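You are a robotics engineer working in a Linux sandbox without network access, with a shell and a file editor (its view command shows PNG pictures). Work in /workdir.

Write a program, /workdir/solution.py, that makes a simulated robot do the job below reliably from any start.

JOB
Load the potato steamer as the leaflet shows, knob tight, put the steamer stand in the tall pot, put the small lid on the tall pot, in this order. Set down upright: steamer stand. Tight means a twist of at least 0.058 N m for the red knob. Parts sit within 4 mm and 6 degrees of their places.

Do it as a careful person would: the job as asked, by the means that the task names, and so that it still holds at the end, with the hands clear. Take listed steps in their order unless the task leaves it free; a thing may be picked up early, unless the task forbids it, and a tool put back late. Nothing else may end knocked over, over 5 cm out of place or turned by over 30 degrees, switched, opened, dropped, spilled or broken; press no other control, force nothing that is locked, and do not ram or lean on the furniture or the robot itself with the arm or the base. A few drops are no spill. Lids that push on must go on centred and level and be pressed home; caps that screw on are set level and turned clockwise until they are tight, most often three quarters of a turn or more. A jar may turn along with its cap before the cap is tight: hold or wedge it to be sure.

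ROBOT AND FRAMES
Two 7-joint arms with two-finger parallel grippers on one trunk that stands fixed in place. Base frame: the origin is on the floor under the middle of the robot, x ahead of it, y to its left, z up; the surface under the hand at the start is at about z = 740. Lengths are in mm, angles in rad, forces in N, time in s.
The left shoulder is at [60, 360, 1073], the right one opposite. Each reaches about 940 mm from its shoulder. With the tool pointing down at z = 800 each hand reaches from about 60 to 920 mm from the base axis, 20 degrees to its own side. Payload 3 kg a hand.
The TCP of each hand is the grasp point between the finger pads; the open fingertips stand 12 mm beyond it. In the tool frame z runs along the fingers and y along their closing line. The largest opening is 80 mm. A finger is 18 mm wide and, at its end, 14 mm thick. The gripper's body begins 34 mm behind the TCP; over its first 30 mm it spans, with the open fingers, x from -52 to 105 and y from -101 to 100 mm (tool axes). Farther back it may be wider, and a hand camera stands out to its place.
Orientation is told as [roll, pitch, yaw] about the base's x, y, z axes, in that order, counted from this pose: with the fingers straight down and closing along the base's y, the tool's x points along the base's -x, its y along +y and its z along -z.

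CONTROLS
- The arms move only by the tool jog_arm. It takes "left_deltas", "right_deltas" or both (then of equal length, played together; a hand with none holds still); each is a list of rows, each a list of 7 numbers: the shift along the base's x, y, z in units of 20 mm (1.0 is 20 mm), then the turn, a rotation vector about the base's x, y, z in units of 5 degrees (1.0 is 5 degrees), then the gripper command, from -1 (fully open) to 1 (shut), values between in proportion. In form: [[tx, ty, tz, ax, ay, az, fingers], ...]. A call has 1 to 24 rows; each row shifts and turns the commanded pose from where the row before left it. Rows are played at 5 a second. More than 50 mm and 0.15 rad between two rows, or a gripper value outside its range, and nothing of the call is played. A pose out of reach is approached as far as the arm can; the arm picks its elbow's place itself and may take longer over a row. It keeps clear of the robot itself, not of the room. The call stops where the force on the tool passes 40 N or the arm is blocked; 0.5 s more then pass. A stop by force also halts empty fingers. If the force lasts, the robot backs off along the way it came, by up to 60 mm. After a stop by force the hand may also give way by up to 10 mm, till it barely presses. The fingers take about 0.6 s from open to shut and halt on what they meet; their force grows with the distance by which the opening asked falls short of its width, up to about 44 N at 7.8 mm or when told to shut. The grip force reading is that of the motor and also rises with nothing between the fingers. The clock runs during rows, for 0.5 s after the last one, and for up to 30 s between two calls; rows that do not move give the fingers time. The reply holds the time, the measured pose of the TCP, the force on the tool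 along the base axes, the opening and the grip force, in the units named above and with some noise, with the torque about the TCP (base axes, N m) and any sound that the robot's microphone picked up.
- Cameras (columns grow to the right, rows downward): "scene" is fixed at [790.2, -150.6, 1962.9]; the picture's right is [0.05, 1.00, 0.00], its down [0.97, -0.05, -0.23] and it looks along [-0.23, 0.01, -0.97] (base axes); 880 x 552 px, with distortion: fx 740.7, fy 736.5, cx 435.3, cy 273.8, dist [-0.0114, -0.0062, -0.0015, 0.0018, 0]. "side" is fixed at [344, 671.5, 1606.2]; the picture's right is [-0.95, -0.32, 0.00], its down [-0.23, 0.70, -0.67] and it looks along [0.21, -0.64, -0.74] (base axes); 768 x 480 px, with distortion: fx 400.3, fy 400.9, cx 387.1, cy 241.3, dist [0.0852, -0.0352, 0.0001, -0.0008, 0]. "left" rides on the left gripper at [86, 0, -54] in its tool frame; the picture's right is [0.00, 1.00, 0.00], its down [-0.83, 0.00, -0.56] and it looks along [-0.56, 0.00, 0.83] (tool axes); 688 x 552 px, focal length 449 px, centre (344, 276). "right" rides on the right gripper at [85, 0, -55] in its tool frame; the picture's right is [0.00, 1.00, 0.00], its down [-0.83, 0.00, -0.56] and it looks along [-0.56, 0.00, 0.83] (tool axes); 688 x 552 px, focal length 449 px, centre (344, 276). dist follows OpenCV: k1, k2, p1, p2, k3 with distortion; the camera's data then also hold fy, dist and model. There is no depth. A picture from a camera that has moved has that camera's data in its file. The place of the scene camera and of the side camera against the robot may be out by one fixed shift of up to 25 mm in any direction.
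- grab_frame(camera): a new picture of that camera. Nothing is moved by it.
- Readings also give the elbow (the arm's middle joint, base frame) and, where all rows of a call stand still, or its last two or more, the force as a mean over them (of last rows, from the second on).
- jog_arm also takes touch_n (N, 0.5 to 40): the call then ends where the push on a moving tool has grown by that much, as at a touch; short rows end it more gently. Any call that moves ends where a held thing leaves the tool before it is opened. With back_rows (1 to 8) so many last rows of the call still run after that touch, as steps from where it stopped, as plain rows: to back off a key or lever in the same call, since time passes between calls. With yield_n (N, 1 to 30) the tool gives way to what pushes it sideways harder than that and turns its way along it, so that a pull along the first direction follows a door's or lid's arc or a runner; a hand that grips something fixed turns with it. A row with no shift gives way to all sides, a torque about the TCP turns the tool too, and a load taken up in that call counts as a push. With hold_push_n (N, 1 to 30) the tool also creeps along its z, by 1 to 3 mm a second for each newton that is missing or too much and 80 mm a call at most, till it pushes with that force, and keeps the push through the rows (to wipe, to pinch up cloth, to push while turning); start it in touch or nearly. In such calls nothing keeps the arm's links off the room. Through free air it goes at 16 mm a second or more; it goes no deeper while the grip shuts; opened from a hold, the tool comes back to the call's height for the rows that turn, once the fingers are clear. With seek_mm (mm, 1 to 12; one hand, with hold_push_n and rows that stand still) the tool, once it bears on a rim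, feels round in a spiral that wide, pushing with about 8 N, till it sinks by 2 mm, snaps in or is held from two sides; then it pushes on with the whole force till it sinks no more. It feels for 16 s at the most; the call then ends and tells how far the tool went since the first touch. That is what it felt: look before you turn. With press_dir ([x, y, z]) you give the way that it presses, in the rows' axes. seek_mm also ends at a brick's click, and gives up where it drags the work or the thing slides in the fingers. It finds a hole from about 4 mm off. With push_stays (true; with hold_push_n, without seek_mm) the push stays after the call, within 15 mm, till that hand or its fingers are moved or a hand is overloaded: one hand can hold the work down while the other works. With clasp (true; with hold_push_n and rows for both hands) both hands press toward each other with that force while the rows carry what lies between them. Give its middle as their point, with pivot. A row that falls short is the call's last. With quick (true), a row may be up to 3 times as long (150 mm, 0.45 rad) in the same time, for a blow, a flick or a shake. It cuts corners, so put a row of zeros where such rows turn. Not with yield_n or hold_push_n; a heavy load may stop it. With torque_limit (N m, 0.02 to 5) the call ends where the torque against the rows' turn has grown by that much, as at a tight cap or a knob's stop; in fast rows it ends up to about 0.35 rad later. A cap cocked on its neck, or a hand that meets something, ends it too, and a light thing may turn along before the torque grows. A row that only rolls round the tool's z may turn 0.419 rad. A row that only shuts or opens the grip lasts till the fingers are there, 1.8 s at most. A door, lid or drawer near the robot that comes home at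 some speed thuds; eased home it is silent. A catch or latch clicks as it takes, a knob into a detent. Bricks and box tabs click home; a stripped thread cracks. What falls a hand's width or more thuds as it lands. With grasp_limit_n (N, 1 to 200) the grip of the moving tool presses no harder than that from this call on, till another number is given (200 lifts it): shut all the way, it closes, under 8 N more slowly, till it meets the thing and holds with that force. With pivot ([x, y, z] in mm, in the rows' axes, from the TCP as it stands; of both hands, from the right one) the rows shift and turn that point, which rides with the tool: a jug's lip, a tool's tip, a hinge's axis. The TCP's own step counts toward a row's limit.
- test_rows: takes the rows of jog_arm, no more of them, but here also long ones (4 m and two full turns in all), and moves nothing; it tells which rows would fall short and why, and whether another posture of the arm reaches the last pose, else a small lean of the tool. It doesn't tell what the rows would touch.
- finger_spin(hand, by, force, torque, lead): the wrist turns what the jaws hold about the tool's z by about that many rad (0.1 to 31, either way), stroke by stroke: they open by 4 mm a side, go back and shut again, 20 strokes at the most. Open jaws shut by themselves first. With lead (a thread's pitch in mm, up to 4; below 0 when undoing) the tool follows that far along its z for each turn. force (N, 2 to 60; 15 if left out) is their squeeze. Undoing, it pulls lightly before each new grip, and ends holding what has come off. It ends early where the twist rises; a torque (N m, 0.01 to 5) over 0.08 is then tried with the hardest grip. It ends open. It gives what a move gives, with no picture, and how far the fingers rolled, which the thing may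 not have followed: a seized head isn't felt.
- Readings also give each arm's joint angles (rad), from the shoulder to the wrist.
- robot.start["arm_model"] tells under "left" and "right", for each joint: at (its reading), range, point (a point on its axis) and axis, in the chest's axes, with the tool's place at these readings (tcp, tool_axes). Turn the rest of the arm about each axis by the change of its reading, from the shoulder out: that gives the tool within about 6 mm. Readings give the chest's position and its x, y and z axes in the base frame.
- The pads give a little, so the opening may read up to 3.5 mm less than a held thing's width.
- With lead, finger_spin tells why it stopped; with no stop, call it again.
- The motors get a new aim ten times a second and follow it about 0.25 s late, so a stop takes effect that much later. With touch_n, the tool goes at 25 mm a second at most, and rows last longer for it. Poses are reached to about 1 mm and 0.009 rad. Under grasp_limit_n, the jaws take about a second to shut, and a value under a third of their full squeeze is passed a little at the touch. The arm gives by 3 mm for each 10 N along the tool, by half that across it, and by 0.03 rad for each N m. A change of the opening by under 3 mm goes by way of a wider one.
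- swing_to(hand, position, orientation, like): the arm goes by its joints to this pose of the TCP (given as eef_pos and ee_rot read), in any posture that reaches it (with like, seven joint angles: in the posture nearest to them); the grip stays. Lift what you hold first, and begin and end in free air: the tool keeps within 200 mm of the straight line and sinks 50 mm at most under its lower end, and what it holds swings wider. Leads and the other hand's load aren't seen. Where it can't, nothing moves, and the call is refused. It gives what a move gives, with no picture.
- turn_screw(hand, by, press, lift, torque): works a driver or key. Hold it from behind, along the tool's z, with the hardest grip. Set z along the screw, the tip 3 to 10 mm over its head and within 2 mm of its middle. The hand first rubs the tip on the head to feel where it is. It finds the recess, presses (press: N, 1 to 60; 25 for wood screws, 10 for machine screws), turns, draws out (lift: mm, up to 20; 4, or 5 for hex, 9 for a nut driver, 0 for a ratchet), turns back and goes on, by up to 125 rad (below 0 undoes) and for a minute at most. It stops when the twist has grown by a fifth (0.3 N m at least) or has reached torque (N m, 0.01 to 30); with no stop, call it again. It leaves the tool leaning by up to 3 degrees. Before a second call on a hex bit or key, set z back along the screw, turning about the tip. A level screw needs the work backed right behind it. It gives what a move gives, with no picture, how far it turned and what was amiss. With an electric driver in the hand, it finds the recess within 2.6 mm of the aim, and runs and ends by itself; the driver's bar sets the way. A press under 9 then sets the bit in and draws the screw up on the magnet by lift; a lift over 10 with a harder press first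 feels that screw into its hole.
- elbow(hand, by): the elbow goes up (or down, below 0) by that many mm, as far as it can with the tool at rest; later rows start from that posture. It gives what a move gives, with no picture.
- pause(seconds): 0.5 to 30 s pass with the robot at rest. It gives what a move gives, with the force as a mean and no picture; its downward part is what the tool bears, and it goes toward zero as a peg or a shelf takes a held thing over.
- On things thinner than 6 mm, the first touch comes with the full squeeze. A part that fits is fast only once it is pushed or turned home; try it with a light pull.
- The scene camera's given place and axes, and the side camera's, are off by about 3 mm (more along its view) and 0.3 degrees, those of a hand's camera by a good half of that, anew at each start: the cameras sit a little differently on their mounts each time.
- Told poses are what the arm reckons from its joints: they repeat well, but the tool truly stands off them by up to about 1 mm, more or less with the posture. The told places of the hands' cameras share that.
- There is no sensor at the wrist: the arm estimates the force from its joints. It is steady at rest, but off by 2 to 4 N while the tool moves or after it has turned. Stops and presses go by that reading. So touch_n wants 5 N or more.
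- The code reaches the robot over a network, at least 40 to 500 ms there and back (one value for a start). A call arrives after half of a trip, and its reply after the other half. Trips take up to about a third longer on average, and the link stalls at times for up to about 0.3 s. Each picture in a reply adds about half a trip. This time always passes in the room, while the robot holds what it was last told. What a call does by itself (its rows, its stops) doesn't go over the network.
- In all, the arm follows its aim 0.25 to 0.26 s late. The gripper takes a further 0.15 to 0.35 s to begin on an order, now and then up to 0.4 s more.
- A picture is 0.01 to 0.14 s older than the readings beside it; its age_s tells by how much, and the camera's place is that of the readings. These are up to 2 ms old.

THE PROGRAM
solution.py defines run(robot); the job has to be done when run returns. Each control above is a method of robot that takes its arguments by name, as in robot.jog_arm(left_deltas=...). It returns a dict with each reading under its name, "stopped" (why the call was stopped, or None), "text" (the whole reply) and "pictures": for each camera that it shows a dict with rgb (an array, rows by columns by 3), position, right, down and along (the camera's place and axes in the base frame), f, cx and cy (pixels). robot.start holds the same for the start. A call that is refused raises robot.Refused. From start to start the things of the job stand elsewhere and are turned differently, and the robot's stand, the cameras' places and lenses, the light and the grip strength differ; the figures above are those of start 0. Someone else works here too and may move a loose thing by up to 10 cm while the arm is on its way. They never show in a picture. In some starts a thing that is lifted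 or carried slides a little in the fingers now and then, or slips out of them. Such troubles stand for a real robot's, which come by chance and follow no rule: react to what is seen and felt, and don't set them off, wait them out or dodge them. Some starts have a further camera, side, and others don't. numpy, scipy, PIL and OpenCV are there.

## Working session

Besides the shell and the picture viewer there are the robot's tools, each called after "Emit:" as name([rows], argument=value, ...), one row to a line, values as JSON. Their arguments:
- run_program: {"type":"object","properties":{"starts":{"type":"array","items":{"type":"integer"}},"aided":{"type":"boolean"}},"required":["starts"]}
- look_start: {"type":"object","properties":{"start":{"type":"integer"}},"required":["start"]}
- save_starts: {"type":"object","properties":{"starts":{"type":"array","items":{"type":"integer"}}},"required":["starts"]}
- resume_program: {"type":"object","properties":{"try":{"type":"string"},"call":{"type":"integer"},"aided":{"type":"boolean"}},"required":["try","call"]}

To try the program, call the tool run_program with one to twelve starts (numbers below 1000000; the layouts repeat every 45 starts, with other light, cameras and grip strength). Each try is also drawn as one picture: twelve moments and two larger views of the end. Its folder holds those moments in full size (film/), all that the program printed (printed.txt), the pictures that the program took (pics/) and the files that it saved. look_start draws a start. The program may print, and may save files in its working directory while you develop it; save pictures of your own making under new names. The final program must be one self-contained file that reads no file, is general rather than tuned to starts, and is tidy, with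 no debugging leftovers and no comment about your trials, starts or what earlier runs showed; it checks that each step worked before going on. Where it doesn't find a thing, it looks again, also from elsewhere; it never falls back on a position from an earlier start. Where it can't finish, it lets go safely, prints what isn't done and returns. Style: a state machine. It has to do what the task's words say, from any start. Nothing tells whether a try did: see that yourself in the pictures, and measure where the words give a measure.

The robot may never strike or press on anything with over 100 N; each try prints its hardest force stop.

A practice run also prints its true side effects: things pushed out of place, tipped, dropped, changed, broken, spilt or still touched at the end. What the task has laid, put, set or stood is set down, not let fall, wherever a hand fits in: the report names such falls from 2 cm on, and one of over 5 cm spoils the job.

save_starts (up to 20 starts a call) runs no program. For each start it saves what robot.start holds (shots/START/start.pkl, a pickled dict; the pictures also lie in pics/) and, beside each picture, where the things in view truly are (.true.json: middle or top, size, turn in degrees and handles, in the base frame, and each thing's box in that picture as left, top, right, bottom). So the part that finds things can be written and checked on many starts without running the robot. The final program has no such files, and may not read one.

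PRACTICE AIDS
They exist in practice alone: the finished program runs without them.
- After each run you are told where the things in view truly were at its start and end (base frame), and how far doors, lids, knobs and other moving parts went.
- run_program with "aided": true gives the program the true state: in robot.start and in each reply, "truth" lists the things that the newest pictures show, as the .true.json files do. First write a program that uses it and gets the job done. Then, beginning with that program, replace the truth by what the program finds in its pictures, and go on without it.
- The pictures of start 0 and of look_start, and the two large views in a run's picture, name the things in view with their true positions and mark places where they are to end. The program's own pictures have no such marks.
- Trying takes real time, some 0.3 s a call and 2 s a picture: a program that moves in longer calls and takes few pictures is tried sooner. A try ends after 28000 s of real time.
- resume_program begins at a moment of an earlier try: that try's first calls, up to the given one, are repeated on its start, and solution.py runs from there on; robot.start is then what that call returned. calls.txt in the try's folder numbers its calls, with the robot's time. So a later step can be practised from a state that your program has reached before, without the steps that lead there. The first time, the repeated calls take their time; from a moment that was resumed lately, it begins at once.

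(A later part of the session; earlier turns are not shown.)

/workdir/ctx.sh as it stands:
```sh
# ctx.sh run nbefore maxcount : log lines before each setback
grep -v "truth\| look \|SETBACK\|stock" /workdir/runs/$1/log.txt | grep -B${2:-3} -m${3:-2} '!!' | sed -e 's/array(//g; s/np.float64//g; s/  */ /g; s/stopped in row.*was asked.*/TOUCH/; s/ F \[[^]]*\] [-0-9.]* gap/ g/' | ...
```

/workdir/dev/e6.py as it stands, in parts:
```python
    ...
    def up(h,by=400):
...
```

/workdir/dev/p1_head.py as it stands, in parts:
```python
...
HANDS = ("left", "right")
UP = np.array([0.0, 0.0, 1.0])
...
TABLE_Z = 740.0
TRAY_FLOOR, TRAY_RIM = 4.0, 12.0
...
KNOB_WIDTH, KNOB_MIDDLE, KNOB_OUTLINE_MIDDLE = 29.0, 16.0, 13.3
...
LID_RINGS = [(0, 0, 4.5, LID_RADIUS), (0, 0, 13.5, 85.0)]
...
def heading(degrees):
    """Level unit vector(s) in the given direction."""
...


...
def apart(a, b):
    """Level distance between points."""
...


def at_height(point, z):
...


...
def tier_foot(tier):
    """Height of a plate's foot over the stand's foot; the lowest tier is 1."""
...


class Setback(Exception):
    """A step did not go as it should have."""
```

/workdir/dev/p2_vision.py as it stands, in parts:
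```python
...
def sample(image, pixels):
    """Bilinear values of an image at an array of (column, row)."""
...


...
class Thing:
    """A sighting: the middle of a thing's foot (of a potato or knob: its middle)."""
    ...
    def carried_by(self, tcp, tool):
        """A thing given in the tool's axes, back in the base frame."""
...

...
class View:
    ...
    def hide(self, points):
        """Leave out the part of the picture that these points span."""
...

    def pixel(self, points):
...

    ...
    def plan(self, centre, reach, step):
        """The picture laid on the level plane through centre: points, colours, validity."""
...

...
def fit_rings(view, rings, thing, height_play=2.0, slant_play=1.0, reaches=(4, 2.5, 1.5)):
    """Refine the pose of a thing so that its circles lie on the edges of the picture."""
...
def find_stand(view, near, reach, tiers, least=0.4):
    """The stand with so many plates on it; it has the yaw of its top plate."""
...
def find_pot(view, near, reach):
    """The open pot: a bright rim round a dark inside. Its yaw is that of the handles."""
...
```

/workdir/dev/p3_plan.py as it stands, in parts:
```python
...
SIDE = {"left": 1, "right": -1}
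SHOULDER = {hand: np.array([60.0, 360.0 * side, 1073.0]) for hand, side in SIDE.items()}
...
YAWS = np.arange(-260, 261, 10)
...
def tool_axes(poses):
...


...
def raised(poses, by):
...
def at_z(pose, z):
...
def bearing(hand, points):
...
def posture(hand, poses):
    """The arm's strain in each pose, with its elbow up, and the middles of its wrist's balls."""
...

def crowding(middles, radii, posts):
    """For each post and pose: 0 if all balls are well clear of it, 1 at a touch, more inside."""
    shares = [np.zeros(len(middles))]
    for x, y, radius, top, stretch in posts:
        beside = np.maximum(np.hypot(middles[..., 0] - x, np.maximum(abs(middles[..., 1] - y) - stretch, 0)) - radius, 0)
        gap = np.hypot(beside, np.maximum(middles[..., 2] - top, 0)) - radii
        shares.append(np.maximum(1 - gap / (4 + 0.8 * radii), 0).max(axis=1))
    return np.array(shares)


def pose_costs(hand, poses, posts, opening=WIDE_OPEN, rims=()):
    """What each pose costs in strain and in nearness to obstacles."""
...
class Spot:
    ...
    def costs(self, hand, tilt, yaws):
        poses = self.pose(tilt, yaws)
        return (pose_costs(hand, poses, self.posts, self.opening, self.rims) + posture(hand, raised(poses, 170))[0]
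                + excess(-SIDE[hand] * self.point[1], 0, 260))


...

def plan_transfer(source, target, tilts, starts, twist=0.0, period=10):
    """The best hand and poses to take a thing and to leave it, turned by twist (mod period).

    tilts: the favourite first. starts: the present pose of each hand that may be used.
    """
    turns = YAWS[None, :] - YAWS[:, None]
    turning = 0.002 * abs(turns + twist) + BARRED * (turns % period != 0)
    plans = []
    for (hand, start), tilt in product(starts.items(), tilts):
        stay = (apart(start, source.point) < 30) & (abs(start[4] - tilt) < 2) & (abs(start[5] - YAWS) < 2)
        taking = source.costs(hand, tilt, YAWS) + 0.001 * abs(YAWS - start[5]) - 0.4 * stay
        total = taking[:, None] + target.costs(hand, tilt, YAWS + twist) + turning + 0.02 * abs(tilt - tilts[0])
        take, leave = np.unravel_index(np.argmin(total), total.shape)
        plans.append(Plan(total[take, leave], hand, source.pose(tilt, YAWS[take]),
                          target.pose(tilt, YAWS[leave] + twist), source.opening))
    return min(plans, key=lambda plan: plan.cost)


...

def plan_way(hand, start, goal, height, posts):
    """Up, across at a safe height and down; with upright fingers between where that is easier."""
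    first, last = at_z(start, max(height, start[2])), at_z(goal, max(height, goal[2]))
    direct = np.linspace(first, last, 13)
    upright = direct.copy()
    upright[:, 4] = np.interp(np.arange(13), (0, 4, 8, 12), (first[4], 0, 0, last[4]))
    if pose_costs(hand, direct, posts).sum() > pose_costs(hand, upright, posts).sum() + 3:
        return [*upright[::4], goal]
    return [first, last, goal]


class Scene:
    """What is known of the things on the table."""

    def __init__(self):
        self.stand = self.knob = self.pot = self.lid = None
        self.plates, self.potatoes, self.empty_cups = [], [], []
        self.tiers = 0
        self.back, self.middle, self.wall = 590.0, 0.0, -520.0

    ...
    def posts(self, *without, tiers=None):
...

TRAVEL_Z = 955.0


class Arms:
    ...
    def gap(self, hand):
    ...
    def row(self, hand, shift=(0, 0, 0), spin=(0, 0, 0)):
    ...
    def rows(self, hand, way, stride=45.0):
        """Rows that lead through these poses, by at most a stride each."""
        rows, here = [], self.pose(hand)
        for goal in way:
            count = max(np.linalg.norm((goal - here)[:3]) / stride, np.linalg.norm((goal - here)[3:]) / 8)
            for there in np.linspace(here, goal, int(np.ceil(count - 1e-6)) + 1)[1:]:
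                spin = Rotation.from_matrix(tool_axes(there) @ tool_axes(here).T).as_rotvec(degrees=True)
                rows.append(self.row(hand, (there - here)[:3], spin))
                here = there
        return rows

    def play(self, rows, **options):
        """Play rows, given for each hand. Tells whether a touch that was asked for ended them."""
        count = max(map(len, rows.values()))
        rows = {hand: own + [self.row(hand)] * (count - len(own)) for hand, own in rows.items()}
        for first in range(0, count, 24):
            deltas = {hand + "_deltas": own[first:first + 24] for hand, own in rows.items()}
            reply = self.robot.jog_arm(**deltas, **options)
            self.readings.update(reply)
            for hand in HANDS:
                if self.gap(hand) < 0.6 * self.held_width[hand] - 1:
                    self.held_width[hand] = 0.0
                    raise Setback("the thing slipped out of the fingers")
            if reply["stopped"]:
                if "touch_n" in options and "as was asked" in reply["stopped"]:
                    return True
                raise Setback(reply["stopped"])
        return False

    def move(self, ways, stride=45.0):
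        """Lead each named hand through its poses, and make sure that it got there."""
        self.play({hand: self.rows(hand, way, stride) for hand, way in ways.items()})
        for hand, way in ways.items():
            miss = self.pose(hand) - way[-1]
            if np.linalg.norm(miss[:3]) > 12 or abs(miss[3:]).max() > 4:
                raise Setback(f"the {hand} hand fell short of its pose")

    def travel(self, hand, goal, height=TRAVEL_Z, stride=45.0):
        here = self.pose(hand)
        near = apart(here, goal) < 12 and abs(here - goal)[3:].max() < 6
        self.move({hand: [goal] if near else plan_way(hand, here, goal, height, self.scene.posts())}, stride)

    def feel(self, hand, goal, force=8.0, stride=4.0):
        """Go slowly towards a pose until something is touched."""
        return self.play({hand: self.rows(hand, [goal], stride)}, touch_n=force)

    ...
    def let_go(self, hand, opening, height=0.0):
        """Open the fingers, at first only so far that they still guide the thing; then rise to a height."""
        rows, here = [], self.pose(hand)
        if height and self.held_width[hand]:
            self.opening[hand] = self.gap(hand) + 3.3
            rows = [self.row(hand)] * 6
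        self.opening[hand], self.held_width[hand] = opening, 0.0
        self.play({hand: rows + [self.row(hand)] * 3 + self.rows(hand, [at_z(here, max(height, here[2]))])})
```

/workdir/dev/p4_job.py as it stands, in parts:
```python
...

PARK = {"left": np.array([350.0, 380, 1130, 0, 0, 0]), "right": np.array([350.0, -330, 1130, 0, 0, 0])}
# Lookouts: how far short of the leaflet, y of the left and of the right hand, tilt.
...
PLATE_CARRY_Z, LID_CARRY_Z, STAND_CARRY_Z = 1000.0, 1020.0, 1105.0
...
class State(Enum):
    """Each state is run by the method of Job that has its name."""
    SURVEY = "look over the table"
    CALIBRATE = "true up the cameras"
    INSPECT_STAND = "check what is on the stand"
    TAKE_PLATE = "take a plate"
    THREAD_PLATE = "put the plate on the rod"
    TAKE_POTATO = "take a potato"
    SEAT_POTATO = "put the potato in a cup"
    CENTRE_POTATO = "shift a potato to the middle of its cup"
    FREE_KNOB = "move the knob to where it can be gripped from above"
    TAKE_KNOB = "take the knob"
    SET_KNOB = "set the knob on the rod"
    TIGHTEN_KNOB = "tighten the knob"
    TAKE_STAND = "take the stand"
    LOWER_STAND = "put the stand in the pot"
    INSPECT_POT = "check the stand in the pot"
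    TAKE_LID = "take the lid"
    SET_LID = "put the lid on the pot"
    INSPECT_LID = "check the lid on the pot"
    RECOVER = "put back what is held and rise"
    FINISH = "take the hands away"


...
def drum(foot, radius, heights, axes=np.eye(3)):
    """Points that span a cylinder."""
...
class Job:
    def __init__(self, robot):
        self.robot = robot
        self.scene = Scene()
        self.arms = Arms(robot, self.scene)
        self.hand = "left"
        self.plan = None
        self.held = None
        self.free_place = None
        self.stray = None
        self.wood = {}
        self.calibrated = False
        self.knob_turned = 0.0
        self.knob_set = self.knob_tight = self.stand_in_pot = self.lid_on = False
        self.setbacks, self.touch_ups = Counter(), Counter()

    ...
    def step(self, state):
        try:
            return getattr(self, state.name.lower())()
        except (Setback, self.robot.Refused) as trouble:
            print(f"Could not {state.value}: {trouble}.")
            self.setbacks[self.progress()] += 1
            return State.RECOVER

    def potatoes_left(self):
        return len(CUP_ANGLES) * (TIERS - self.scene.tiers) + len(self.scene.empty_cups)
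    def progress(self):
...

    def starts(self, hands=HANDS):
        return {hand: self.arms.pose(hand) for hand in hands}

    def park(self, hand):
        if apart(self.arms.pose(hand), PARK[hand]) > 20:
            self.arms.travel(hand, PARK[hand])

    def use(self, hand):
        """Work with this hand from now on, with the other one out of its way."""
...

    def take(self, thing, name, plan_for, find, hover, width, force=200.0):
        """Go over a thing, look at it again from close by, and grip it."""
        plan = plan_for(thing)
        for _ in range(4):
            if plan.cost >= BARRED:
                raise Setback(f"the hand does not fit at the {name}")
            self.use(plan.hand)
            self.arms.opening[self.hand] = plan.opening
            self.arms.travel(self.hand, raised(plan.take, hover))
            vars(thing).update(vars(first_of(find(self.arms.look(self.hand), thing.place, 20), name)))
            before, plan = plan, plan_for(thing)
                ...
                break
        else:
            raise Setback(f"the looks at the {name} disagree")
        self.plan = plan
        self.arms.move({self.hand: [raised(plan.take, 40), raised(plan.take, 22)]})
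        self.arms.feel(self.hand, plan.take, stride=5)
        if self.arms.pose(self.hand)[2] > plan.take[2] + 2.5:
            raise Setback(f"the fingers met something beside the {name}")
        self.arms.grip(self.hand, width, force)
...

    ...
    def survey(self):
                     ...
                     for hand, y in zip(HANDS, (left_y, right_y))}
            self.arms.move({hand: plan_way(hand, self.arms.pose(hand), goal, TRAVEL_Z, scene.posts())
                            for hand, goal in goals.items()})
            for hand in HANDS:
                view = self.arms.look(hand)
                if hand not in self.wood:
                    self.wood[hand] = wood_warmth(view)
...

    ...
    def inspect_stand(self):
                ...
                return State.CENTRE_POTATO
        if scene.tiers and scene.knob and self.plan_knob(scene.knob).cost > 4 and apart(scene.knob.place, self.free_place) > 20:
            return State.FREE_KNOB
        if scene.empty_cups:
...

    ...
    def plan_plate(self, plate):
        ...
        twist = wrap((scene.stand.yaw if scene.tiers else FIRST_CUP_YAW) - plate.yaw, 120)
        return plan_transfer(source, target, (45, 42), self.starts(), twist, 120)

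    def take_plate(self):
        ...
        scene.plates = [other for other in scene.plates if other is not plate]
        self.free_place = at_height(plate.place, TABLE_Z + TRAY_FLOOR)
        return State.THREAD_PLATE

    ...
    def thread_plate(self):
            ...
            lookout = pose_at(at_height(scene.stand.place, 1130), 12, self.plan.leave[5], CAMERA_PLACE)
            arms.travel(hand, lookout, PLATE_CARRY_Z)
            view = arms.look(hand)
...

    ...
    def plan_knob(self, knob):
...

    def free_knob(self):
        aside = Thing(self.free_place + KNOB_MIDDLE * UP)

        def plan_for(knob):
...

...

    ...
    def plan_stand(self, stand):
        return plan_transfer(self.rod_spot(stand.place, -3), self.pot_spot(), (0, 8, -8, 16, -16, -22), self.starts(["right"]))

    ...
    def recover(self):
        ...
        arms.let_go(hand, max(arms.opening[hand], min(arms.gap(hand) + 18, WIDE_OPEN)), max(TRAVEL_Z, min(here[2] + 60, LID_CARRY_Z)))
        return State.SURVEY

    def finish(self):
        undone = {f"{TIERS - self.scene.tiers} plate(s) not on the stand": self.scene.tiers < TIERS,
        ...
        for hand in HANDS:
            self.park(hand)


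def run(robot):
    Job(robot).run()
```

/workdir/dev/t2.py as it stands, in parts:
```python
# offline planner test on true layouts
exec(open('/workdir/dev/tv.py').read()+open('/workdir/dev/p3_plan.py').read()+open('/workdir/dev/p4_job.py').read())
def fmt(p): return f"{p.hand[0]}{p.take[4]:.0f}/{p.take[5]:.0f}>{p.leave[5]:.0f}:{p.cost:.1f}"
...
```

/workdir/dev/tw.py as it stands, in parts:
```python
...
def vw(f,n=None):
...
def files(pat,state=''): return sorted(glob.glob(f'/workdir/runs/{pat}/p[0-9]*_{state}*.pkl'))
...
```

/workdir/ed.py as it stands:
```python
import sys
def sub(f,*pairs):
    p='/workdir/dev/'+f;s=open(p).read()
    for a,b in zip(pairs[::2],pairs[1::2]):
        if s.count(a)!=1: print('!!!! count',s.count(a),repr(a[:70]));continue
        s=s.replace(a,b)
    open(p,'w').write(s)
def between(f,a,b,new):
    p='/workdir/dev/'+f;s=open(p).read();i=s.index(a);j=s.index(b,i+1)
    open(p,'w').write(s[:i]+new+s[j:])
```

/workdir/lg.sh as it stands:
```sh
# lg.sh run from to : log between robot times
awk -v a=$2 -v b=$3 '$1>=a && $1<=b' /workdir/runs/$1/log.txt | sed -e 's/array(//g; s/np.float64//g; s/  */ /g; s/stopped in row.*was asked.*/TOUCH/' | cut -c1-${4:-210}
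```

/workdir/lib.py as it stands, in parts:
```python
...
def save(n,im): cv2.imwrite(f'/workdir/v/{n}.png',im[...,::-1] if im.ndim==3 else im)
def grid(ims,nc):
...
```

```bash
cd /workdir && python3 - <<'E'
from ed import *
sub('p3_plan.py','def crowding(','''def within_reach(hand, poses):
    """Poses in free air, shifted to or from the shoulder where the arm would be stretched or folded up."""
    span = posture(hand, np.atleast_2d(poses))[1][:, 0] - SHOULDER[hand]
    level = np.linalg.norm(span[:, :2], axis=1, keepdims=True)
    least, most = (np.sqrt(np.maximum(reach ** 2 - span[:, 2:] ** 2, 0)) for reach in (250, 700))
    shift = span[:, :2] * (np.clip(level, least, most) / level - 1)
    return poses + np.pad(shift, ((0, 0), (0, 4))).reshape(poses.shape)


def crowding(''',
"posture(hand, raised(poses, 170))[0]","posture(hand, raised(poses, 150))[0]",
"def plan_transfer(source, target, tilts, starts, twist=0.0, period=10):","def plan_transfer(source, target, tilts, starts, failed, twist=0.0, period=10):",
"""each hand that may be used.
""","""each hand that may be used.
    failed: plans that came to nothing; others like them are shunned.
""",
"""        total = taking[:, None]""","""        for plan in failed:
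            if plan.hand == hand and plan.take[4] == tilt and apart(plan.take, source.point) < 15:
                taking += 3 * (abs(plan.take[5] - YAWS) < 25)
        total = taking[:, None]""")
between('p3_plan.py','def plan_way(','class Scene','''def plan_way(hand, start, goal, height, posts):
    """Up, and across at a safe height to above the goal; with upright fingers between where that is easier."""
    first, last = at_z(start, max(height, start[2])), at_z(goal, max(height, goal[2]))
    count = int(max(np.linalg.norm((last - first)[:3]) / 40, np.linalg.norm((last - first)[3:]) / 7)) + 2
    direct = np.linspace(first, last, count)
    upright = direct.copy()
    upright[:, 4] = np.interp(np.linspace(0, 3, count), range(4), (first[4], 0, 0, last[4]))
    direct, upright = within_reach(hand, direct), within_reach(hand, upright)
    return upright if pose_costs(hand, direct, posts).mean() > pose_costs(hand, upright, posts).mean() + 0.3 else direct


''')
sub('p3_plan.py','''                raise Setback(reply["stopped"])
''','''                raise Setback(reply["stopped"])
            if "out of reach" in reply["text"]:
                raise Setback("a pose is out of reach")
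''')
between('p3_plan.py','    def travel(','    def feel(','''    def right_elbow(self, hand):
        """The elbow drifts aside as the arm moves about; bring it back over the arm."""
        pose, joints = self.pose(hand), np.array(self.readings[hand + "_joint angles"])
        if abs(joints[2]) > ELBOW_PLAY:
            swing = -SIDE[hand] * np.radians(bearing(hand, posture(hand, pose[None])[1][0, 0]))
            joints[:3] = swing, joints[1] * np.cos(joints[0] - swing), 0
            self.note(self.robot.swing_to(hand=hand, position=pose[:3].tolist(), like=joints.tolist(),
                                          orientation=list(self.readings[hand + "_ee_rot"])))

    def travel(self, hand, goal, height=TRAVEL_Z, stride=45.0):
        here = self.pose(hand)
        if apart(here, goal) > 12 or abs(here - goal)[3:].max() > 6:
            self.move({hand: plan_way(hand, here, goal, height, self.scene.posts())}, stride)
            self.right_elbow(hand)
        if abs(self.pose(hand) - goal).max() > 2:
            self.move({hand: [goal]}, stride)

''')
between('p3_plan.py','    def play(','    def move(','''    def note(self, reply):
        """Take in the reply to a move. Tells whether a touch that was asked for ended it."""
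        self.readings.update(reply)
        for hand in HANDS:
            if self.gap(hand) < 0.6 * self.held_width[hand] - 1:
                self.held_width[hand] = 0.0
                raise Setback("the thing slipped out of the fingers")
        if reply["stopped"] and "as was asked" not in reply["stopped"]:
            raise Setback(reply["stopped"])
        if "out of reach" in reply["text"]:
            raise Setback("a pose is out of reach")
        return bool(reply["stopped"])

    def play(self, rows, **options):
        """Play rows, given for each hand. Tells whether a touch ended them."""
        count = max(map(len, rows.values()))
        rows = {hand: own + [self.row(hand)] * (count - len(own)) for hand, own in rows.items()}
        for first in range(0, count, 24):
            deltas = {hand + "_deltas": own[first:first + 24] for hand, own in rows.items()}
            if self.note(self.robot.jog_arm(**deltas, **options)):
                return True
        return False

''')
sub('p3_plan.py',"def right_elbow(","def straighten(","            self.right_elbow(hand)","            self.straighten(hand)",
"TRAVEL_Z = 955.0\n","TRAVEL_Z = 955.0\nELBOW_PLAY = np.radians(18)\n",
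"self.rows(hand, [at_z(here, max(height, here[2]))])})","self.rows(hand, way)})",
"""        rows, here = [], self.pose(hand)
        if height and""","""        rows, here = [], self.pose(hand)
        way = [raised(here, 30), within_reach(hand, at_z(here, max(height, here[2] + 30)))] if height else []
        if height and""")
s=open('dev/p4_job.py').read()
s=s.replace('plan_transfer(','self.plan_transfer(').replace(', self.starts(["right"]))',', ["right"])').replace(', self.starts(), twist, 120)',', twist=twist, period=120)').replace(', self.starts()','')
open('dev/p4_job.py','w').write(s)
sub('p4_job.py','''    def starts(self, hands=HANDS):
        return {hand: self.arms.pose(hand) for hand in hands}
''','''    def plan_transfer(self, source, target, tilts, hands=HANDS, **turning):
        starts = {hand: self.arms.pose(hand) for hand in hands}
        return plan_transfer(source, target, tilts, starts, self.failed_plans, **turning)
''',
'PARK = {"left": np.array([350.0, 380, 1130, 0, 0, 0]), "right": np.array([350.0, -330, 1130, 0, 0, 0])}',
'PARK = {"left": np.array([370.0, 560, 1200, 0, 0, 30]), "right": np.array([390.0, -345, 1300, 0, 0, 0])}',
"        if apart(self.arms.pose(hand), PARK[hand]) > 20:","        if abs(self.arms.pose(hand) - PARK[hand]).max() > 20:",
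"        self.free_place = None\n","        self.failed_plans, self.free_places = [], []\n",
"""            self.setbacks[self.progress()] += 1
            return State.RECOVER
""","""            self.setbacks[self.progress()] += 1
            self.failed_plans += [self.plan] if self.plan else []
            return State.RECOVER
""",
"""            self.use(plan.hand)
            self.arms.opening[self.hand] = plan.opening
            self.arms.travel(self.hand, raised(plan.take, hover))
""","""            self.approach(plan, hover)
""",
"""            self.plan = plan
            self.use(plan.hand)
            self.arms.opening[self.hand] = plan.opening
            self.arms.travel(self.hand, raised(plan.take, 30))
""","""            self.approach(plan, 30)
""",
"""    def take(self, thing,""","""    def approach(self, plan, hover):
        self.plan = plan
        self.use(plan.hand)
        self.arms.opening[self.hand] = plan.opening
        self.arms.travel(self.hand, raised(plan.take, hover))

    def take(self, thing,""",
"""            self.arms.move({hand: plan_way(hand, self.arms.pose(hand), goal, TRAVEL_Z, scene.posts())
                            for hand, goal in goals.items()})
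            for hand in HANDS:
""","""            self.arms.move({hand: plan_way(hand, self.arms.pose(hand), goal, TRAVEL_Z, scene.posts())
                            for hand, goal in goals.items()})
            for hand in HANDS:
                self.arms.straighten(hand)
""",
"""        if scene.tiers and scene.knob and self.plan_knob(scene.knob).cost > 4 and apart(scene.knob.place, self.free_place) > 20:
""","""        if self.better_knob_place():
""",
"""        self.free_place = at_height(plate.place, TABLE_Z + TRAY_FLOOR)
""","""        if plate.slant < 2:
            self.free_places += list(plate.place + 25 * heading(np.arange(0, 360, 90)))
""",
"            arms.travel(hand, lookout, PLATE_CARRY_Z)","            arms.travel(hand, within_reach(hand, lookout), PLATE_CARRY_Z)",
"""    def free_knob(self):
        aside = Thing(self.free_place + KNOB_MIDDLE * UP)
""",'''    def better_knob_place(self):
        """Where a plate has made room for a knob that is hard to grip from above, if anywhere."""
        cost = self.plan_knob(self.scene.knob).cost if self.scene.knob and self.free_places else 0
        if cost < 4:
            return None
        aside = min((Thing(place + KNOB_MIDDLE * UP) for place in self.free_places), key=lambda knob: self.plan_knob(knob).cost)
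        return aside if self.plan_knob(aside).cost < cost - 2 else None

    def free_knob(self):
        aside = self.better_knob_place()
''',
"""        return State.SURVEY

    def finish""","""        self.park(hand)
        return State.SURVEY

    def finish""")
E
grep -n "plan_transfer" dev/p4_job.py | cut -c1-170; for s in 5 26; do echo; awk '/== TAKE_STAND/{p=1} p' runs/013_start$s/log.txt | sed -e 's/array(//g; s/np.float64//g; s/  */ /g; s/stopped in row.*was asked.*/TOUCH/; s/ [0-9.]* \[[-0-9 ]*\] *\(TOUCH\)*$/ \1/' | grep -v "truth\| look " | cut -c1-170; done | awk 'NR<42 || /find_|feel/'
```

```text
123:    def plan_transfer(self, source, target, tilts, hands=HANDS, **turning):
125:        return plan_transfer(source, target, tilts, starts, self.failed_plans, **turning)
341:        return self.plan_transfer(source, target, (45, 42), twist=twist, period=120)
404:        plans = [self.plan_transfer(self.potato_spot(potato), self.cup_spot(angle), POTATO_TILTS)
441:        plan = self.plan_transfer(replace(cup, point=at_height(potato.place, cup.point[2])), cup, POTATO_TILTS, period=1000)
461:        return self.plan_transfer(self.knob_spot(knob, TIERS), self.rod_spot(self.scene.stand.place, KNOB_TRAVEL), (0,))
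475:            return self.plan_transfer(self.knob_spot(knob), self.knob_spot(aside), (0, 12, -12, -22, 22, 32))
542:            self.plan = self.plan_transfer(spot, spot, (0,))
573:        return self.plan_transfer(self.rod_spot(stand.place, -3), self.pot_spot(), (0, 8, -8, 16, -16, -22), ["right"])
629:        return self.plan_transfer(source, self.lid_spot(self.lid_seat()), (0, 10, -10, 20, -20), ["right"])

 678.9 == TAKE_STAND (3, 0, True, False)
 683.6 move r 18 [ 699.9 -403.7 1092.5 0.1 19.6 -0.1] F [-1.7, 0.3, 5.7] 0.12 gap 50.1 
 683.6 find_pot [ 687.2 -403.5 740. ] [([ 688. , -403.9, 739.9]), 0.94, (70.0), (0.0), 'err', [-1. , 0.1]))]
 687.5 move r 11 [696.3 57.4 984.1 -0.2 -7.9 50. ] F [-0.8, -1.0, 2.2] 0.04 gap 47.1 
 687.5 find_plates [697.5 58.4 844. ] [([696.4, 57.7, 843.6]), 0.72, (72.9), (0.4), 'err', [-0.6, -0.3]))]
 689.5 move r 2 [696.1 56.8 926.9 0.2 -8.1 49.9] F [-1.0, -1.4, 3.0] -0.02 gap 48.9 
 691.7 feel r 5 [696.4 57.1 905.1 -0.1 -7.8 50. ] F [1.4, 0.4, -0.2] 0.13 gap 47.1 
 693.1 grip r 2 [696.3 57.2 905.1 -0.2 -7.8 50. ] F [0.7, 0.2, 0.0] 0.13 gap 29.1 
 693.1 plan Plan(cost=(0.031254367682573864), hand='right', take=[695.9, 57.1, 904.9, 0. , -8. , 50. ]), leave=[ 688. , -404.8, 911.9, 0. , -8. , 90. ]), opening=46.0)
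 693.1 == LOWER_STAND (3, 0, True, False)
 702.0 move r 34 [ 688.6 -402.6 1105.3 0. -7.9 89.9] F [0.4, 1.1, -7.9] 0.14 gap 29.1 
 706.1 move l 13 [ 599. -75.5 1287.6 -0.2 -12.1 -75. ] F [-1.2, -1.3, 4.1] 0.03 gap 45.9 
 710.4 move l 13 [ 350.1 379.2 1130.8 0. -0.1 -0.1] F [-2.5, -0.7, 2.0] -0.12 gap 45.9 
 710.4 find_pot [ 688. -403.9 739.9] [([ 690.4, -403.2, 740. ]), 0.92, (75.0), (0.0), 'err', [1.4, 0.8]))]
 711.3 move r 1 [ 687.8 -404.9 1094.6 0. -8.4 90.4] F [0.9, 1.0, -8.5] 0.01 gap 29.1 
 720.2 feel r 38 [ 688.2 -404.7 909.2 0.1 -7.9 89.9] F [-0.3, -0.1, -3.3] -0.1 gap 29.1 
 723.8 let_go r 11 [ 687.9 -405.1 954.9 0. -7.9 89.8] F [0.2, -0.8, -1.1] 0.01 gap 45.9 
 723.8 == INSPECT_POT (3, 0, True, False)
 727.2 move r 13 [ 701.3 -403.4 1093.5 0.1 20.1 0.1] F [-2.1, -0.4, 5.1] 0.0 gap 45.9 
 727.2 find_pot [ 688. -403.9 739.9] [([ 688. , -403.6, 739.9]), 0.95, (65.0), (0.0), 'err', [-1. , 0.4]))]
 727.2 find_plates [ 688. -403.6 851. ] [([ 687.4, -402.9, 850.1]), 0.86, (113.3), (0.1), 'err', [-0.6, 1.1]))]
 727.2 == TAKE_LID (3, 0, True, True)
 730.1 move r 9 [ 820. -138.1 930.1 0.1 -10.1 20.1] F [-0.4, -0.9, 3.3] -0.03 gap 62.1 
 730.1 find_lid [ 820.9 -137.8 739.6] [([ 819.3, -139.9, 741.3]), 0.87, (0.1), (0.5), 'err', [-0.7, 0.1]))]
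 731.8 move r 3 [ 818.7 -140.2 824.1 0. -10.1 19.7] F [-1.2, -1.0, 4.5] -0.19 gap 62.1 
 733.4 feel r 5 [ 818.4 -140.3 800. 0. -10. 20.2] F [0.2, 0.0, 0.0] 0.08 gap 62.1 
 735.2 grip r 2 [ 818.5 -140.3 800.1 0. -10. 20.2] F [-0.5, 0.1, -0.5] -0.01 gap 40.8 
 735.2 plan Plan(cost=(0.16505538866570893), hand='right', take=[ 818.4, -140.4, 801.2, 0. , -10. , 20. ]), leave=[ 687.8, -404.1, 962. , 0. , -10. , 70. ]), opening=62)
 735.2 == SET_LID (3, 0, True, True)
 739.5 move r 18 [ 686.7 -404.5 1062.4 0.1 -9.7 70. ] F [0.9, 1.1, -6.8] 0.02 gap 40.8 
 739.5 find_pot [ 688. -403.6 739.9] [([ 688. , -404.8, 740.7]), 0.95, (160.0), (0.0), 'err', [-1. , -0.8]))]
 741.1 move r 3 [ 688.2 -405.6 982.2 -0.2 -10.4 70. ] F [0.2, 1.3, -6.4] 0.02 gap 40.8 
 743.5 feel r 7 [ 689.3 -405.2 960.6 0. -9.8 69.9] F [-0.2, -0.4, -2.3] -0.07 gap 40.8 TOUCH
 746.9 let_go r 11 [ 688.3 -404.8 1019.3 0.1 -9.7 69.9] F [0.8, -0.3, -0.2] -0.03 gap 61.8 
 746.9 == INSPECT_LID (3, 0, True, True)
 749.6 move r 10 [ 701.5 -405.1 1094.8 -0.3 19.9 -0.1] F [-0.9, -1.1, 4.5] -0.02 gap 61.8 
 749.6 find_lid [ 688. -404.8 902. ] [([ 688.9, -404. , 902.1]), 0.87, (0.0), (0.6), 'err', [-0.1, 1. ]))]
 749.6 == FINISH (3, 0, True, True)
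 752.5 move r 9 [ 349. -330.2 1129.2 0. -0.1 -0.1] F [-0.9, -1.3, 5.4] 0.08 gap 61.8 

 516.4 find_pot [ 632.2 -346. 739.9] [([ 631.7, -347.2, 740. ]), 0.94, (5.0), (0.0), 'err', [-1.3, -1.2]))]
 519.3 find_plates [643.4 59.5 844.2] [([643.8, 59.2, 843.9]), 0.73, (114.4), (0.4), 'err', [-0.2, 0.2]))]
 522.2 feel r 5 [644.1 59. 905.1 0.1 0.1 -0.1] F [-0.6, 1.6, 1.4] 0.08 gap 45.6 
 538.4 find_pot [ 631.7 -347.2 740. ] [([ 634.5, -347.6, 740. ]), 0.93, (0.0), (0.0), 'err', [ 1.5, -1.6]))]
 548.1 feel r 38 [ 630.9 -347.5 909.4 -0.1 0.4 0.2] F [-1.1, -1.9, -3.5] -0.13 gap 29.0 
 553.2 find_pot [ 631.7 -347.2 740. ] [([ 630.9, -348.3, 739.9]), 0.92, (5.0), (0.0), 'err', [-2.1, -2.3]))]
 553.2 find_plates [ 630.9 -348.3 851. ] [([ 628.5, -349.6, 851.5]), 0.88, (113.9), (0.3), 'err', [-1.5, -1.6]))]
 555.7 find_lid [ 772.2 -141.7 740. ] [([ 769.5, -140.3, 741.8]), 0.82, (0.0), (0.2), 'err', [-0.5, -0.3]))]
 558.8 feel r 5 [ 769.8 -140.1 802. 0.3 -0.2 -0. ] F [-1.2, 0.8, -2.1] 0.07 gap 62.2 
 564.7 find_pot [ 630.9 -348.3 739.9] [([ 630.7, -347.6, 740.8]), 0.89, (0.0), (0.0), 'err', [-2.3, -1.6]))]
 568.3 feel r 7 [ 632. -348. 962.6 0.4 -0.1 0.1] F [-0.8, -0.5, -4.0] 0.0 gap 41.0 TOUCH
 573.2 find_lid [ 630.7 -347.6 902. ] [([ 630.7, -348.8, 904.2]), 0.87, (-0.0), (0.5), 'err', [-0.3, -0.8]))]
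```

```bash
cd /workdir && cat > dev/t8.py <<'E'
exec(open('/workdir/dev/tw.py').read())
def tr(v,n): return [t for t in v.p['truth'] if n in t['name']][0]
ims=[]
for f in files('013_*','INSPECT_POT')+[files(r,'TAKE_STAND')[0] for r in('012_start0','012_start1','012_start6')]:
    v=vw(f);pot=tr(v,'tall');c=at_height(pot['centre'],908)
    o=find_pot(v,c,20)[0];print(f[18:32],o.place-at_height(c,740),pot['yaw'],v.eye-c)
    A=np.arange(0,360,.4);R=np.arange(82,103,.2)
    P=c+R[:,None,None]*heading(A)[None]
    im=np.clip(255*(sample(v.rgb,v.pixel(P))/255)**.6,0,255).astype(np.uint8)
    for r in(91,94): im[int((r-82)/.2),::12]=(0,255,0)
    ims.append(im)
save('a',np.vstack(ims))
E
python3 dev/t8.py
```

```text
start10/p075_I [-0.55  0.36 -0.05] -62.0 [-47.59  -0.81 264.82]
start26/p074_I [-2.04 -2.29 -0.05] -89.0 [ -0.24  -2.5  271.33]
start5/p099_IN [-1.05  0.39 -0.06] 161.0 [-50.04  -0.15 268.81]
start9/p093_IN [ 0.97 -0.61  0.12] -97.0 [  3.66   0.96 269.89]
start0/p068_TA [-1.55 -0.24  0.3 ] -129.0 [  1.64   0.86 272.49]
start1/p057_TA [-0.78  1.31 -0.02] -98.0 [ -4.49  -0.76 273.04]
start6/p076_TA [-0.49  0.53  0.29] 97.0 [ -0.58   1.64 273.03]
```

View /workdir/v/a.png

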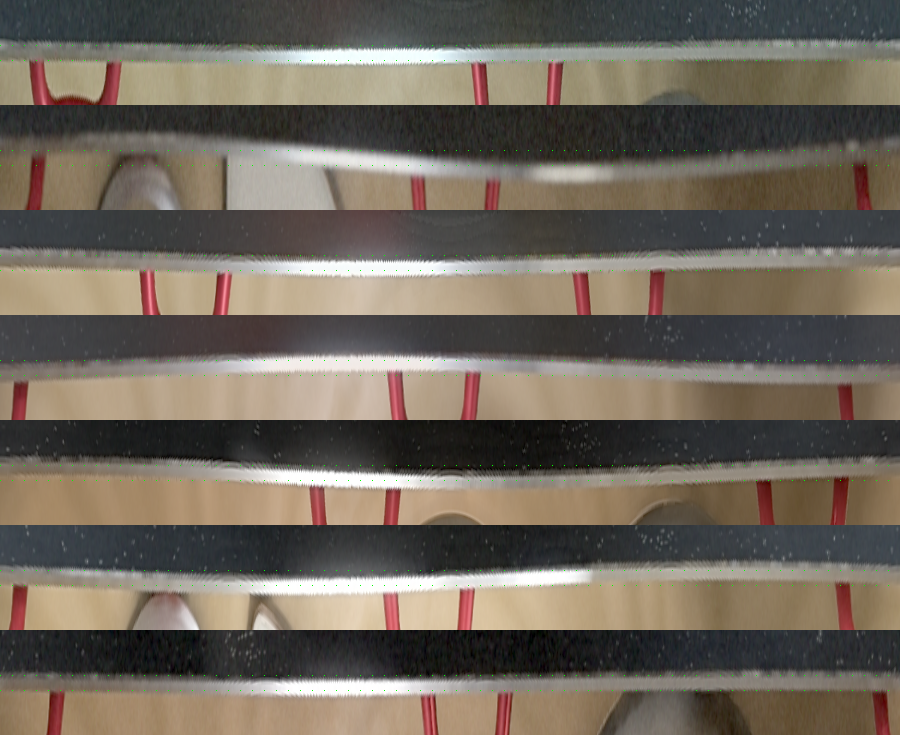

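```bash
cd /workdir && cat > dev/t9.py <<'E'
exec(open('/workdir/dev/tw.py').read())
def tr(v,n): return [t for t in v.p['truth'] if n in t['name']]
for run in sys.argv[1:]:
  print(run)
  for f in files(run):
    st=f.split('/')[-1][5:-4]
    if st not in('CALIBRATE','INSPECT_STAND','TAKE_STAND','INSPECT_POT','SET_LID'): continue
    v=vw(f)
    if v.p['cam']!='right': continue
    if st in('CALIBRATE','INSPECT_STAND'):
        c=at_height(tr(v,'stand')[0]['centre'],740);o=find_stand(v,c,10,v.p['tiers']);z=740+max(tier_foot(v.p['tiers'])+13,0)
    else: c=at_height(tr(v,'tall')[0]['centre'],740);o=find_pot(v,c,10);z=908
    if o: e=at_height(o[0].place-c,0);print('  ',f.split('/')[-1][:14],'age',v.p.get('age_s'),'rot',np.degrees(v.p['read']['right_ee_rot'])[1:].round(),'err',e[:2].round(1),'cam',(v.axes@e)[:2].round(1),'moved',(v.tcp-v.p['read']['right_eef_pos']).round(1),(1000*Rotation.from_matrix(v.tool@tool_axes(np.r_[0,0,0,np.degrees(v.p['read']['right_ee_rot'])]).T).as_rotvec()).round())
  print(v.p['error'])
E
python3 dev/t9.py 013_start26 013_start9 | sed 's/  */ /g'; grep find_bare runs/013_start26/log.txt | sed -e 's/array(//g; s/np.float64//g; s/  */ /g'
```

```text
013_start26
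 p008_CALIBRATE age 0.118 rot [10. -0.] err [0.4 1.4] cam [1.4 0.4] moved [-0.2 0.5 1.6] [ 2. -2. 2.]
 p019_INSPECT_S age 0.109 rot [ 30. 130.] err [ 0.2 -0.1] cam [-0.1 -0.3] moved [-0.2 -0.1 0.8] [1. 0. 2.]
 p026_INSPECT_S age 0.138 rot [ 30. 130.] err [-0.3 0.2] cam [0.1 0.4] moved [-0.4 0.2 1.1] [0. 0. 2.]
 p037_INSPECT_S age 0.114 rot [ 30. 129.] err [-1. 0.7] cam [0.3 1.2] moved [-1.4 1.3 0.4] [-1. -1. 5.]
 p048_INSPECT_S age 0.132 rot [ 30. 130.] err [0.4 0.1] cam [-0.4 -0.2] moved [-0.4 0.3 1.2] [1. 1. 1.]
 p051_INSPECT_S age 0.113 rot [ 30. 130.] err [-0.7 1.1] cam [-0.2 1.3] moved [-1.5 1.8 1. ] [-2. 1. 3.]
 p070_TAKE_STAN age 0.13 rot [30. 0.] err [-1.3 -1.2] cam [-1.2 -1.3] moved [0.4 0.1 0.9] [-0. 0. 2.]
 p074_INSPECT_P age 0.129 rot [30. 0.] err [-2.1 -2.3] cam [-2.3 -2.1] moved [ 0.1 -0.5 1.2] [ 0. 1. -1.]
 p076_SET_LID.p age 0.109 rot [-0. 0.] err [-2.3 -1.6] cam [-1.6 -1.9] moved [-0.2 -0.2 1.7] [-0. -1. 1.]
[-1.15 1.38 -0.26 3.48 -6.64 -1.47]
013_start9
 p008_CALIBRATE age 0.028 rot [30. 0.] err [ 0.1 -0.1] cam [-0.1 0.1] moved [ 1.1 -1. 0.8] [ 0. -1. 1.]
 p027_INSPECT_S age 0.03 rot [ 30. -10.] err [ 0.5 -0.4] cam [-0.3 0.6] moved [0.6 0.1 1.4] [ 2. -4. -1.]
 p030_INSPECT_S age 0.029 rot [30. 10.] err [ 0.1 -0.4] cam [-0.4 0. ] moved [0.9 0.1 1.1] [ 1. -1. -1.]
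 p035_INSPECT_S age 0.024 rot [ 30. 130.] err [0.3 0.8] cam [-0.7 0.4] moved [ 0.4 -0. 1.2] [ 2. -3. 2.]
 p049_INSPECT_S age 0.041 rot [ 30. 130.] err [ 0.4 -0.4] cam [-0. -0.5] moved [-0. 0. 0.7] [ 2. -0. 1.]
 p071_INSPECT_S age 0.022 rot [30. 10.] err [ 0.9 -0.2] cam [-0.4 0.8] moved [ 0.8 -0.4 1.1] [-0. -2. -1.]
 p087_INSPECT_S age 0.035 rot [ 30. 163.] err [-0.3 0.5] cam [-0.4 0.4] moved [ 0. -0.3 0.8] [2. 0. 1.]
 p089_TAKE_STAN age 0.044 rot [30. 0.] err [ 1. -0.7] cam [-0.7 1. ] moved [ 0.7 -0.1 1.6] [-0. -1. 0.]
 p093_INSPECT_P age 0.022 rot [30. 0.] err [ 0.9 -0.6] cam [-0.6 0.9] moved [1.3 0.3 1. ] [-1. 1. 1.]
 p095_SET_LID.p age 0.026 rot [10. 10.] err [ 0.4 -0.7] cam [-0.7 0.2] moved [ 0.5 -0.2 1.3] [ 1. -2. 1.]
 p096_SET_LID.p age 0.039 rot [10. 10.] err [6.8 3.2] cam [2. 6.6] moved [0.2 0. 1.3] [ 1. -2. -0.]
[ 1.52 1.68 1.37 -3.45 -3.58 -2.41]
 33.9 find_bare_stand [646.5 57.8 740.1] [([645.4, 61.4, 740.3]), 0.79, (0.0), (0.0), 'err', [0.4, 1.4]))]
 42.6 find_bare_stand [645.4 61.4 740.3] [([644. , 59.3, 740.3]), 0.91, (-0.0), (0.0), 'err', [-1. , -0.7]))]
 48.9 find_bare_stand [644. 59.3 740.3] [([644.8, 59.5, 740.3]), 0.9, (-0.0), (0.0), 'err', [-0.2, -0.5]))]
 58.4 find_bare_stand [644.4 59.5 740. ] [([645.9, 58.2, 740.2]), 0.89, (0.0), (0.0), 'err', [ 0.9, -1.8]))]
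```

```bash
cd /workdir && cat > dev/t10.py <<'E'
exec(open('/workdir/dev/tw.py').read())
def tr(v,n): return [t for t in v.p['truth'] if n in t['name']][0]
ims=[]
for f in files('013_*','SET_LID')[::2]:
    v=vw(f);L=tr(v,'lid');h=Thing(v.p['held'][0],0,v.p['held'][1]).carried_by(v.tcp,v.tool);v.hide(drum(v.tcp,22,(-8,28),v.tool))
    out=[]
    for d in((0,0,0),(4,0,-3),(-3,3,0)):
        o=fit_rings(v,LID_RINGS,replace(h,place=h.place+d),6,3,(14,7,4,2));out.append(((o.place-L['centre']+(0,0,30)).round(1),round(o.slant,1),round(o.score,2)))
    print(f[18:30],(h.place-L['centre']+(0,0,30)).round(1),L['tilt'],out)
    im=v.p['rgb'].copy()
    for x,y,z,r in LID_RINGS:
        for p in v.pixel(drum(h.place,r,[z],h.axes)): cv2.circle(im,tuple(p.round().astype(int)),2,(0,255,0),-1)
    ims.append(im)
for r,n in(('013_start26',25),('013_start26',50)): ims.append(vw(r,n).p['rgb'])
save('a',cv2.resize(grid(ims,3),None,fx=.65,fy=.65,interpolation=cv2.INTER_AREA))
for f in files('013_start[259]*'):
    st=f.split('/')[-1][5:-4]
    if st in('SEAT_POTATO','THREAD_PLATE'):
        v=vw(f)
        if v.tcp[2]<900 and st=='SEAT_POTATO':
            v.hide(drum(v.tcp,19,(-10,20),v.tool));pl,yaw=v.p['stand'];o=find_stand(v,pl,12,v.p['tiers'],.1)
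            print(v.p['tiers'],[(round(float(p.score),2),round(apart(p.place,pl),1)) for p in o],end=' ')
E
python3 dev/t10.py | sed -e 's/array(//g; s/np.float64//g; s/  */ /g'; echo; for s in 5 9 10 26; do awk '/== TIGHTEN/{p=1} /== INSPECT/{p=0} p' runs/013_start$s/log.txt | grep " F " | tail -9 | sed -e 's/  */ /g' | awk -F'[][]' '{split($2,a," "); printf "%s z%s yaw%s F[%s]%s| ", $1,a[3],a[6],$4,$5}' | sed 's/gap [0-9.]* [0-9.]*//g'; echo; done
```

```text
start10/p077 [-0.7 0.4 1. ] 0 [([-3.3, -0.9, 0.7]), (1.6), np.float32(0.25)), ([-4.9, -1. , 15.2]), (0.9), np.float32(0.06)), ([-3.1, 3.6, 1.8]), (4.2), np.float32(0.31))]
start26/p076 [-0.7 -0.6 2.2] 1 [([-4.6, -0.6, 4.4]), (0.8), np.float32(0.17)), ([ 0.4, -0.8, 0.3]), (2.8), (0.41)), ([-16.4, 1. , 18.4]), (1.2), np.float32(0.09))]
start5/p101_ [0. 0.2 1.3] 0 [([ 0. , 0.3, -0.6]), (0.4), np.float32(0.46)), ([ 1.4, -7.5, 7.1]), (0.5), np.float32(0.16)), ([13.7, 20. , 11. ]), (0.5), np.float32(0.05))]
start9/p095_ [1.1 1.2 1.2] 0 [([ 0.3, -0.1, -0.4]), (0.5), (0.51)), ([54.1, 44.9, 2.3]), (2.0), np.float32(0.13)), ([51.2, 21.8, 10.1]), (2.0), (0.2))]
1 [(0.42, (0.7))] 2 [(0.47, (0.4))] 3 [(0.44, (0.1))] 1 [(0.59, (0.1))] 2 [(0.43, (0.8))] 3 [(0.33, (0.2))] 1 [(0.2, (1.2))] 1 [(0.22, (4.1))] 2 [(0.22, (6.6))] 3 [(0.56, (0.8))] 1 [(0.48, (0.7))] 2 [(0.5, (0.8))] 3 [(0.44, (0.2))] 
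 625.4 grip_knob_anew l 13  z906.2 yaw71.2 F[-0.7, -0.2, -0.8] -0.01  |  627.3 grip l 2  z906.7 yaw71.1 F[0.2, -1.2, -0.6] -0.16  |  628.4 tighten_knob l 2  z906.7 yaw71.1 F[-1.0, -1.1, 3.7] -0.05  |  630.6 turn_knob l 6  z906.6 yaw17.5 F[-3.3, -1.2, 7.0] 0.21  |  632.8 turn_knob l 6  z906.6 yaw-36.7 F[-1.3, -0.9, 8.5] 0.07  |  635.0 lg l 6  z906.6 yaw-36.9 F[-1.4, -1.3, 8.8] -0.08  |  637.1 let_go l 3  z906.7 yaw-36.9 F[-1.4, -1.2, 3.8] -0.21  |  638.9 lg l 6  z906.7 yaw-36.9 F[-1.5, -1.5, 3.9] -0.19  |  640.6 let_go l 5  z951.5 yaw-36.9 F[-1.8, -1.8, 2.3] 0.05  | 
 539.7 let_go r 3  z903.7 yaw-38.1 F[1.5, -2.1, 0.9] 0.04  |  542.9 grip_knob_anew r 13  z906.4 yaw232.7 F[-1.1, -0.7, -0.6] 0.11  |  544.8 grip r 2  z906.6 yaw232.1 F[-0.9, -0.2, -1.0] 0.18  |  545.8 tighten_knob r 2  z906.6 yaw232.1 F[-1.3, -1.6, 4.3] 0.18  |  548.2 turn_knob r 6  z906.3 yaw178.1 F[2.1, 0.5, 5.0] 0.29  |  550.3 lg r 6  z906.3 yaw177.9 F[1.7, 0.0, 4.9] 0.19  |  552.4 let_go r 3  z906.3 yaw177.9 F[0.3, -0.6, -0.3] 0.09  |  554.2 lg r 6  z906.3 yaw177.9 F[0.3, -0.7, -0.5] 0.1  |  555.8 let_go r 5  z952.5 yaw178. F[-0.2, 0.4, -0.3] 0.03  | 
 534.0 let_go l 3  z904.9 yaw-209.8 F[2.3, -0.9, 12.9] 0.12  |  537.4 grip_knob_anew l 13  z906. yaw60.1 F[0.0, -0.6, 0.4] -0.15  |  539.9 grip l 2  z906.1 yaw60. F[0.3, -0.8, 0.0] -0.14  |  541.1 tighten_knob l 2  z906.1 yaw60. F[-1.2, 0.3, 4.7] -0.14  |  543.6 turn_knob l 6  z906. yaw6.1 F[0.2, 2.4, 10.5] 0.21  |  546.3 lg l 6  z906. yaw5.9 F[0.8, 2.6, 9.5] 0.1  |  548.5 let_go l 3  z905.9 yaw5.9 F[1.3, 0.9, 4.4] 0.03  |  550.5 lg l 6  z905.9 yaw5.9 F[1.4, 0.8, 4.9] 0.03  |  552.3 let_go l 5  z952.6 yaw5.9 F[1.2, 0.8, 4.0] -0.25  | 
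 474.4 let_go l 3  z906.6 yaw-201. F[-4.3, 4.2, 11.4] -0.44  |  477.6 grip_knob_anew l 13  z904.8 yaw68.9 F[0.0, -0.8, -0.1] -0.21  |  479.4 grip l 2  z905.7 yaw68.5 F[-0.4, 0.1, 0.8] -0.2  |  480.4 tighten_knob l 2  z905.7 yaw68.5 F[-1.4, 0.6, 4.3] -0.21  |  482.5 turn_knob l 6  z904.5 yaw14.6 F[-1.0, 0.2, 7.4] 0.03  |  484.6 lg l 6  z904.5 yaw14.4 F[-0.9, 0.8, 7.1] -0.17  |  486.0 let_go l 3  z903.1 yaw14.4 F[-0.9, 1.0, 4.0] -0.18  |  487.8 lg l 6  z903.1 yaw14.4 F[-0.9, 1.4, 3.8] -0.13  |  489.3 let_go l 5  z955.3 yaw14.4 F[-1.5, 0.7, 3.6] -0.23  | 
```

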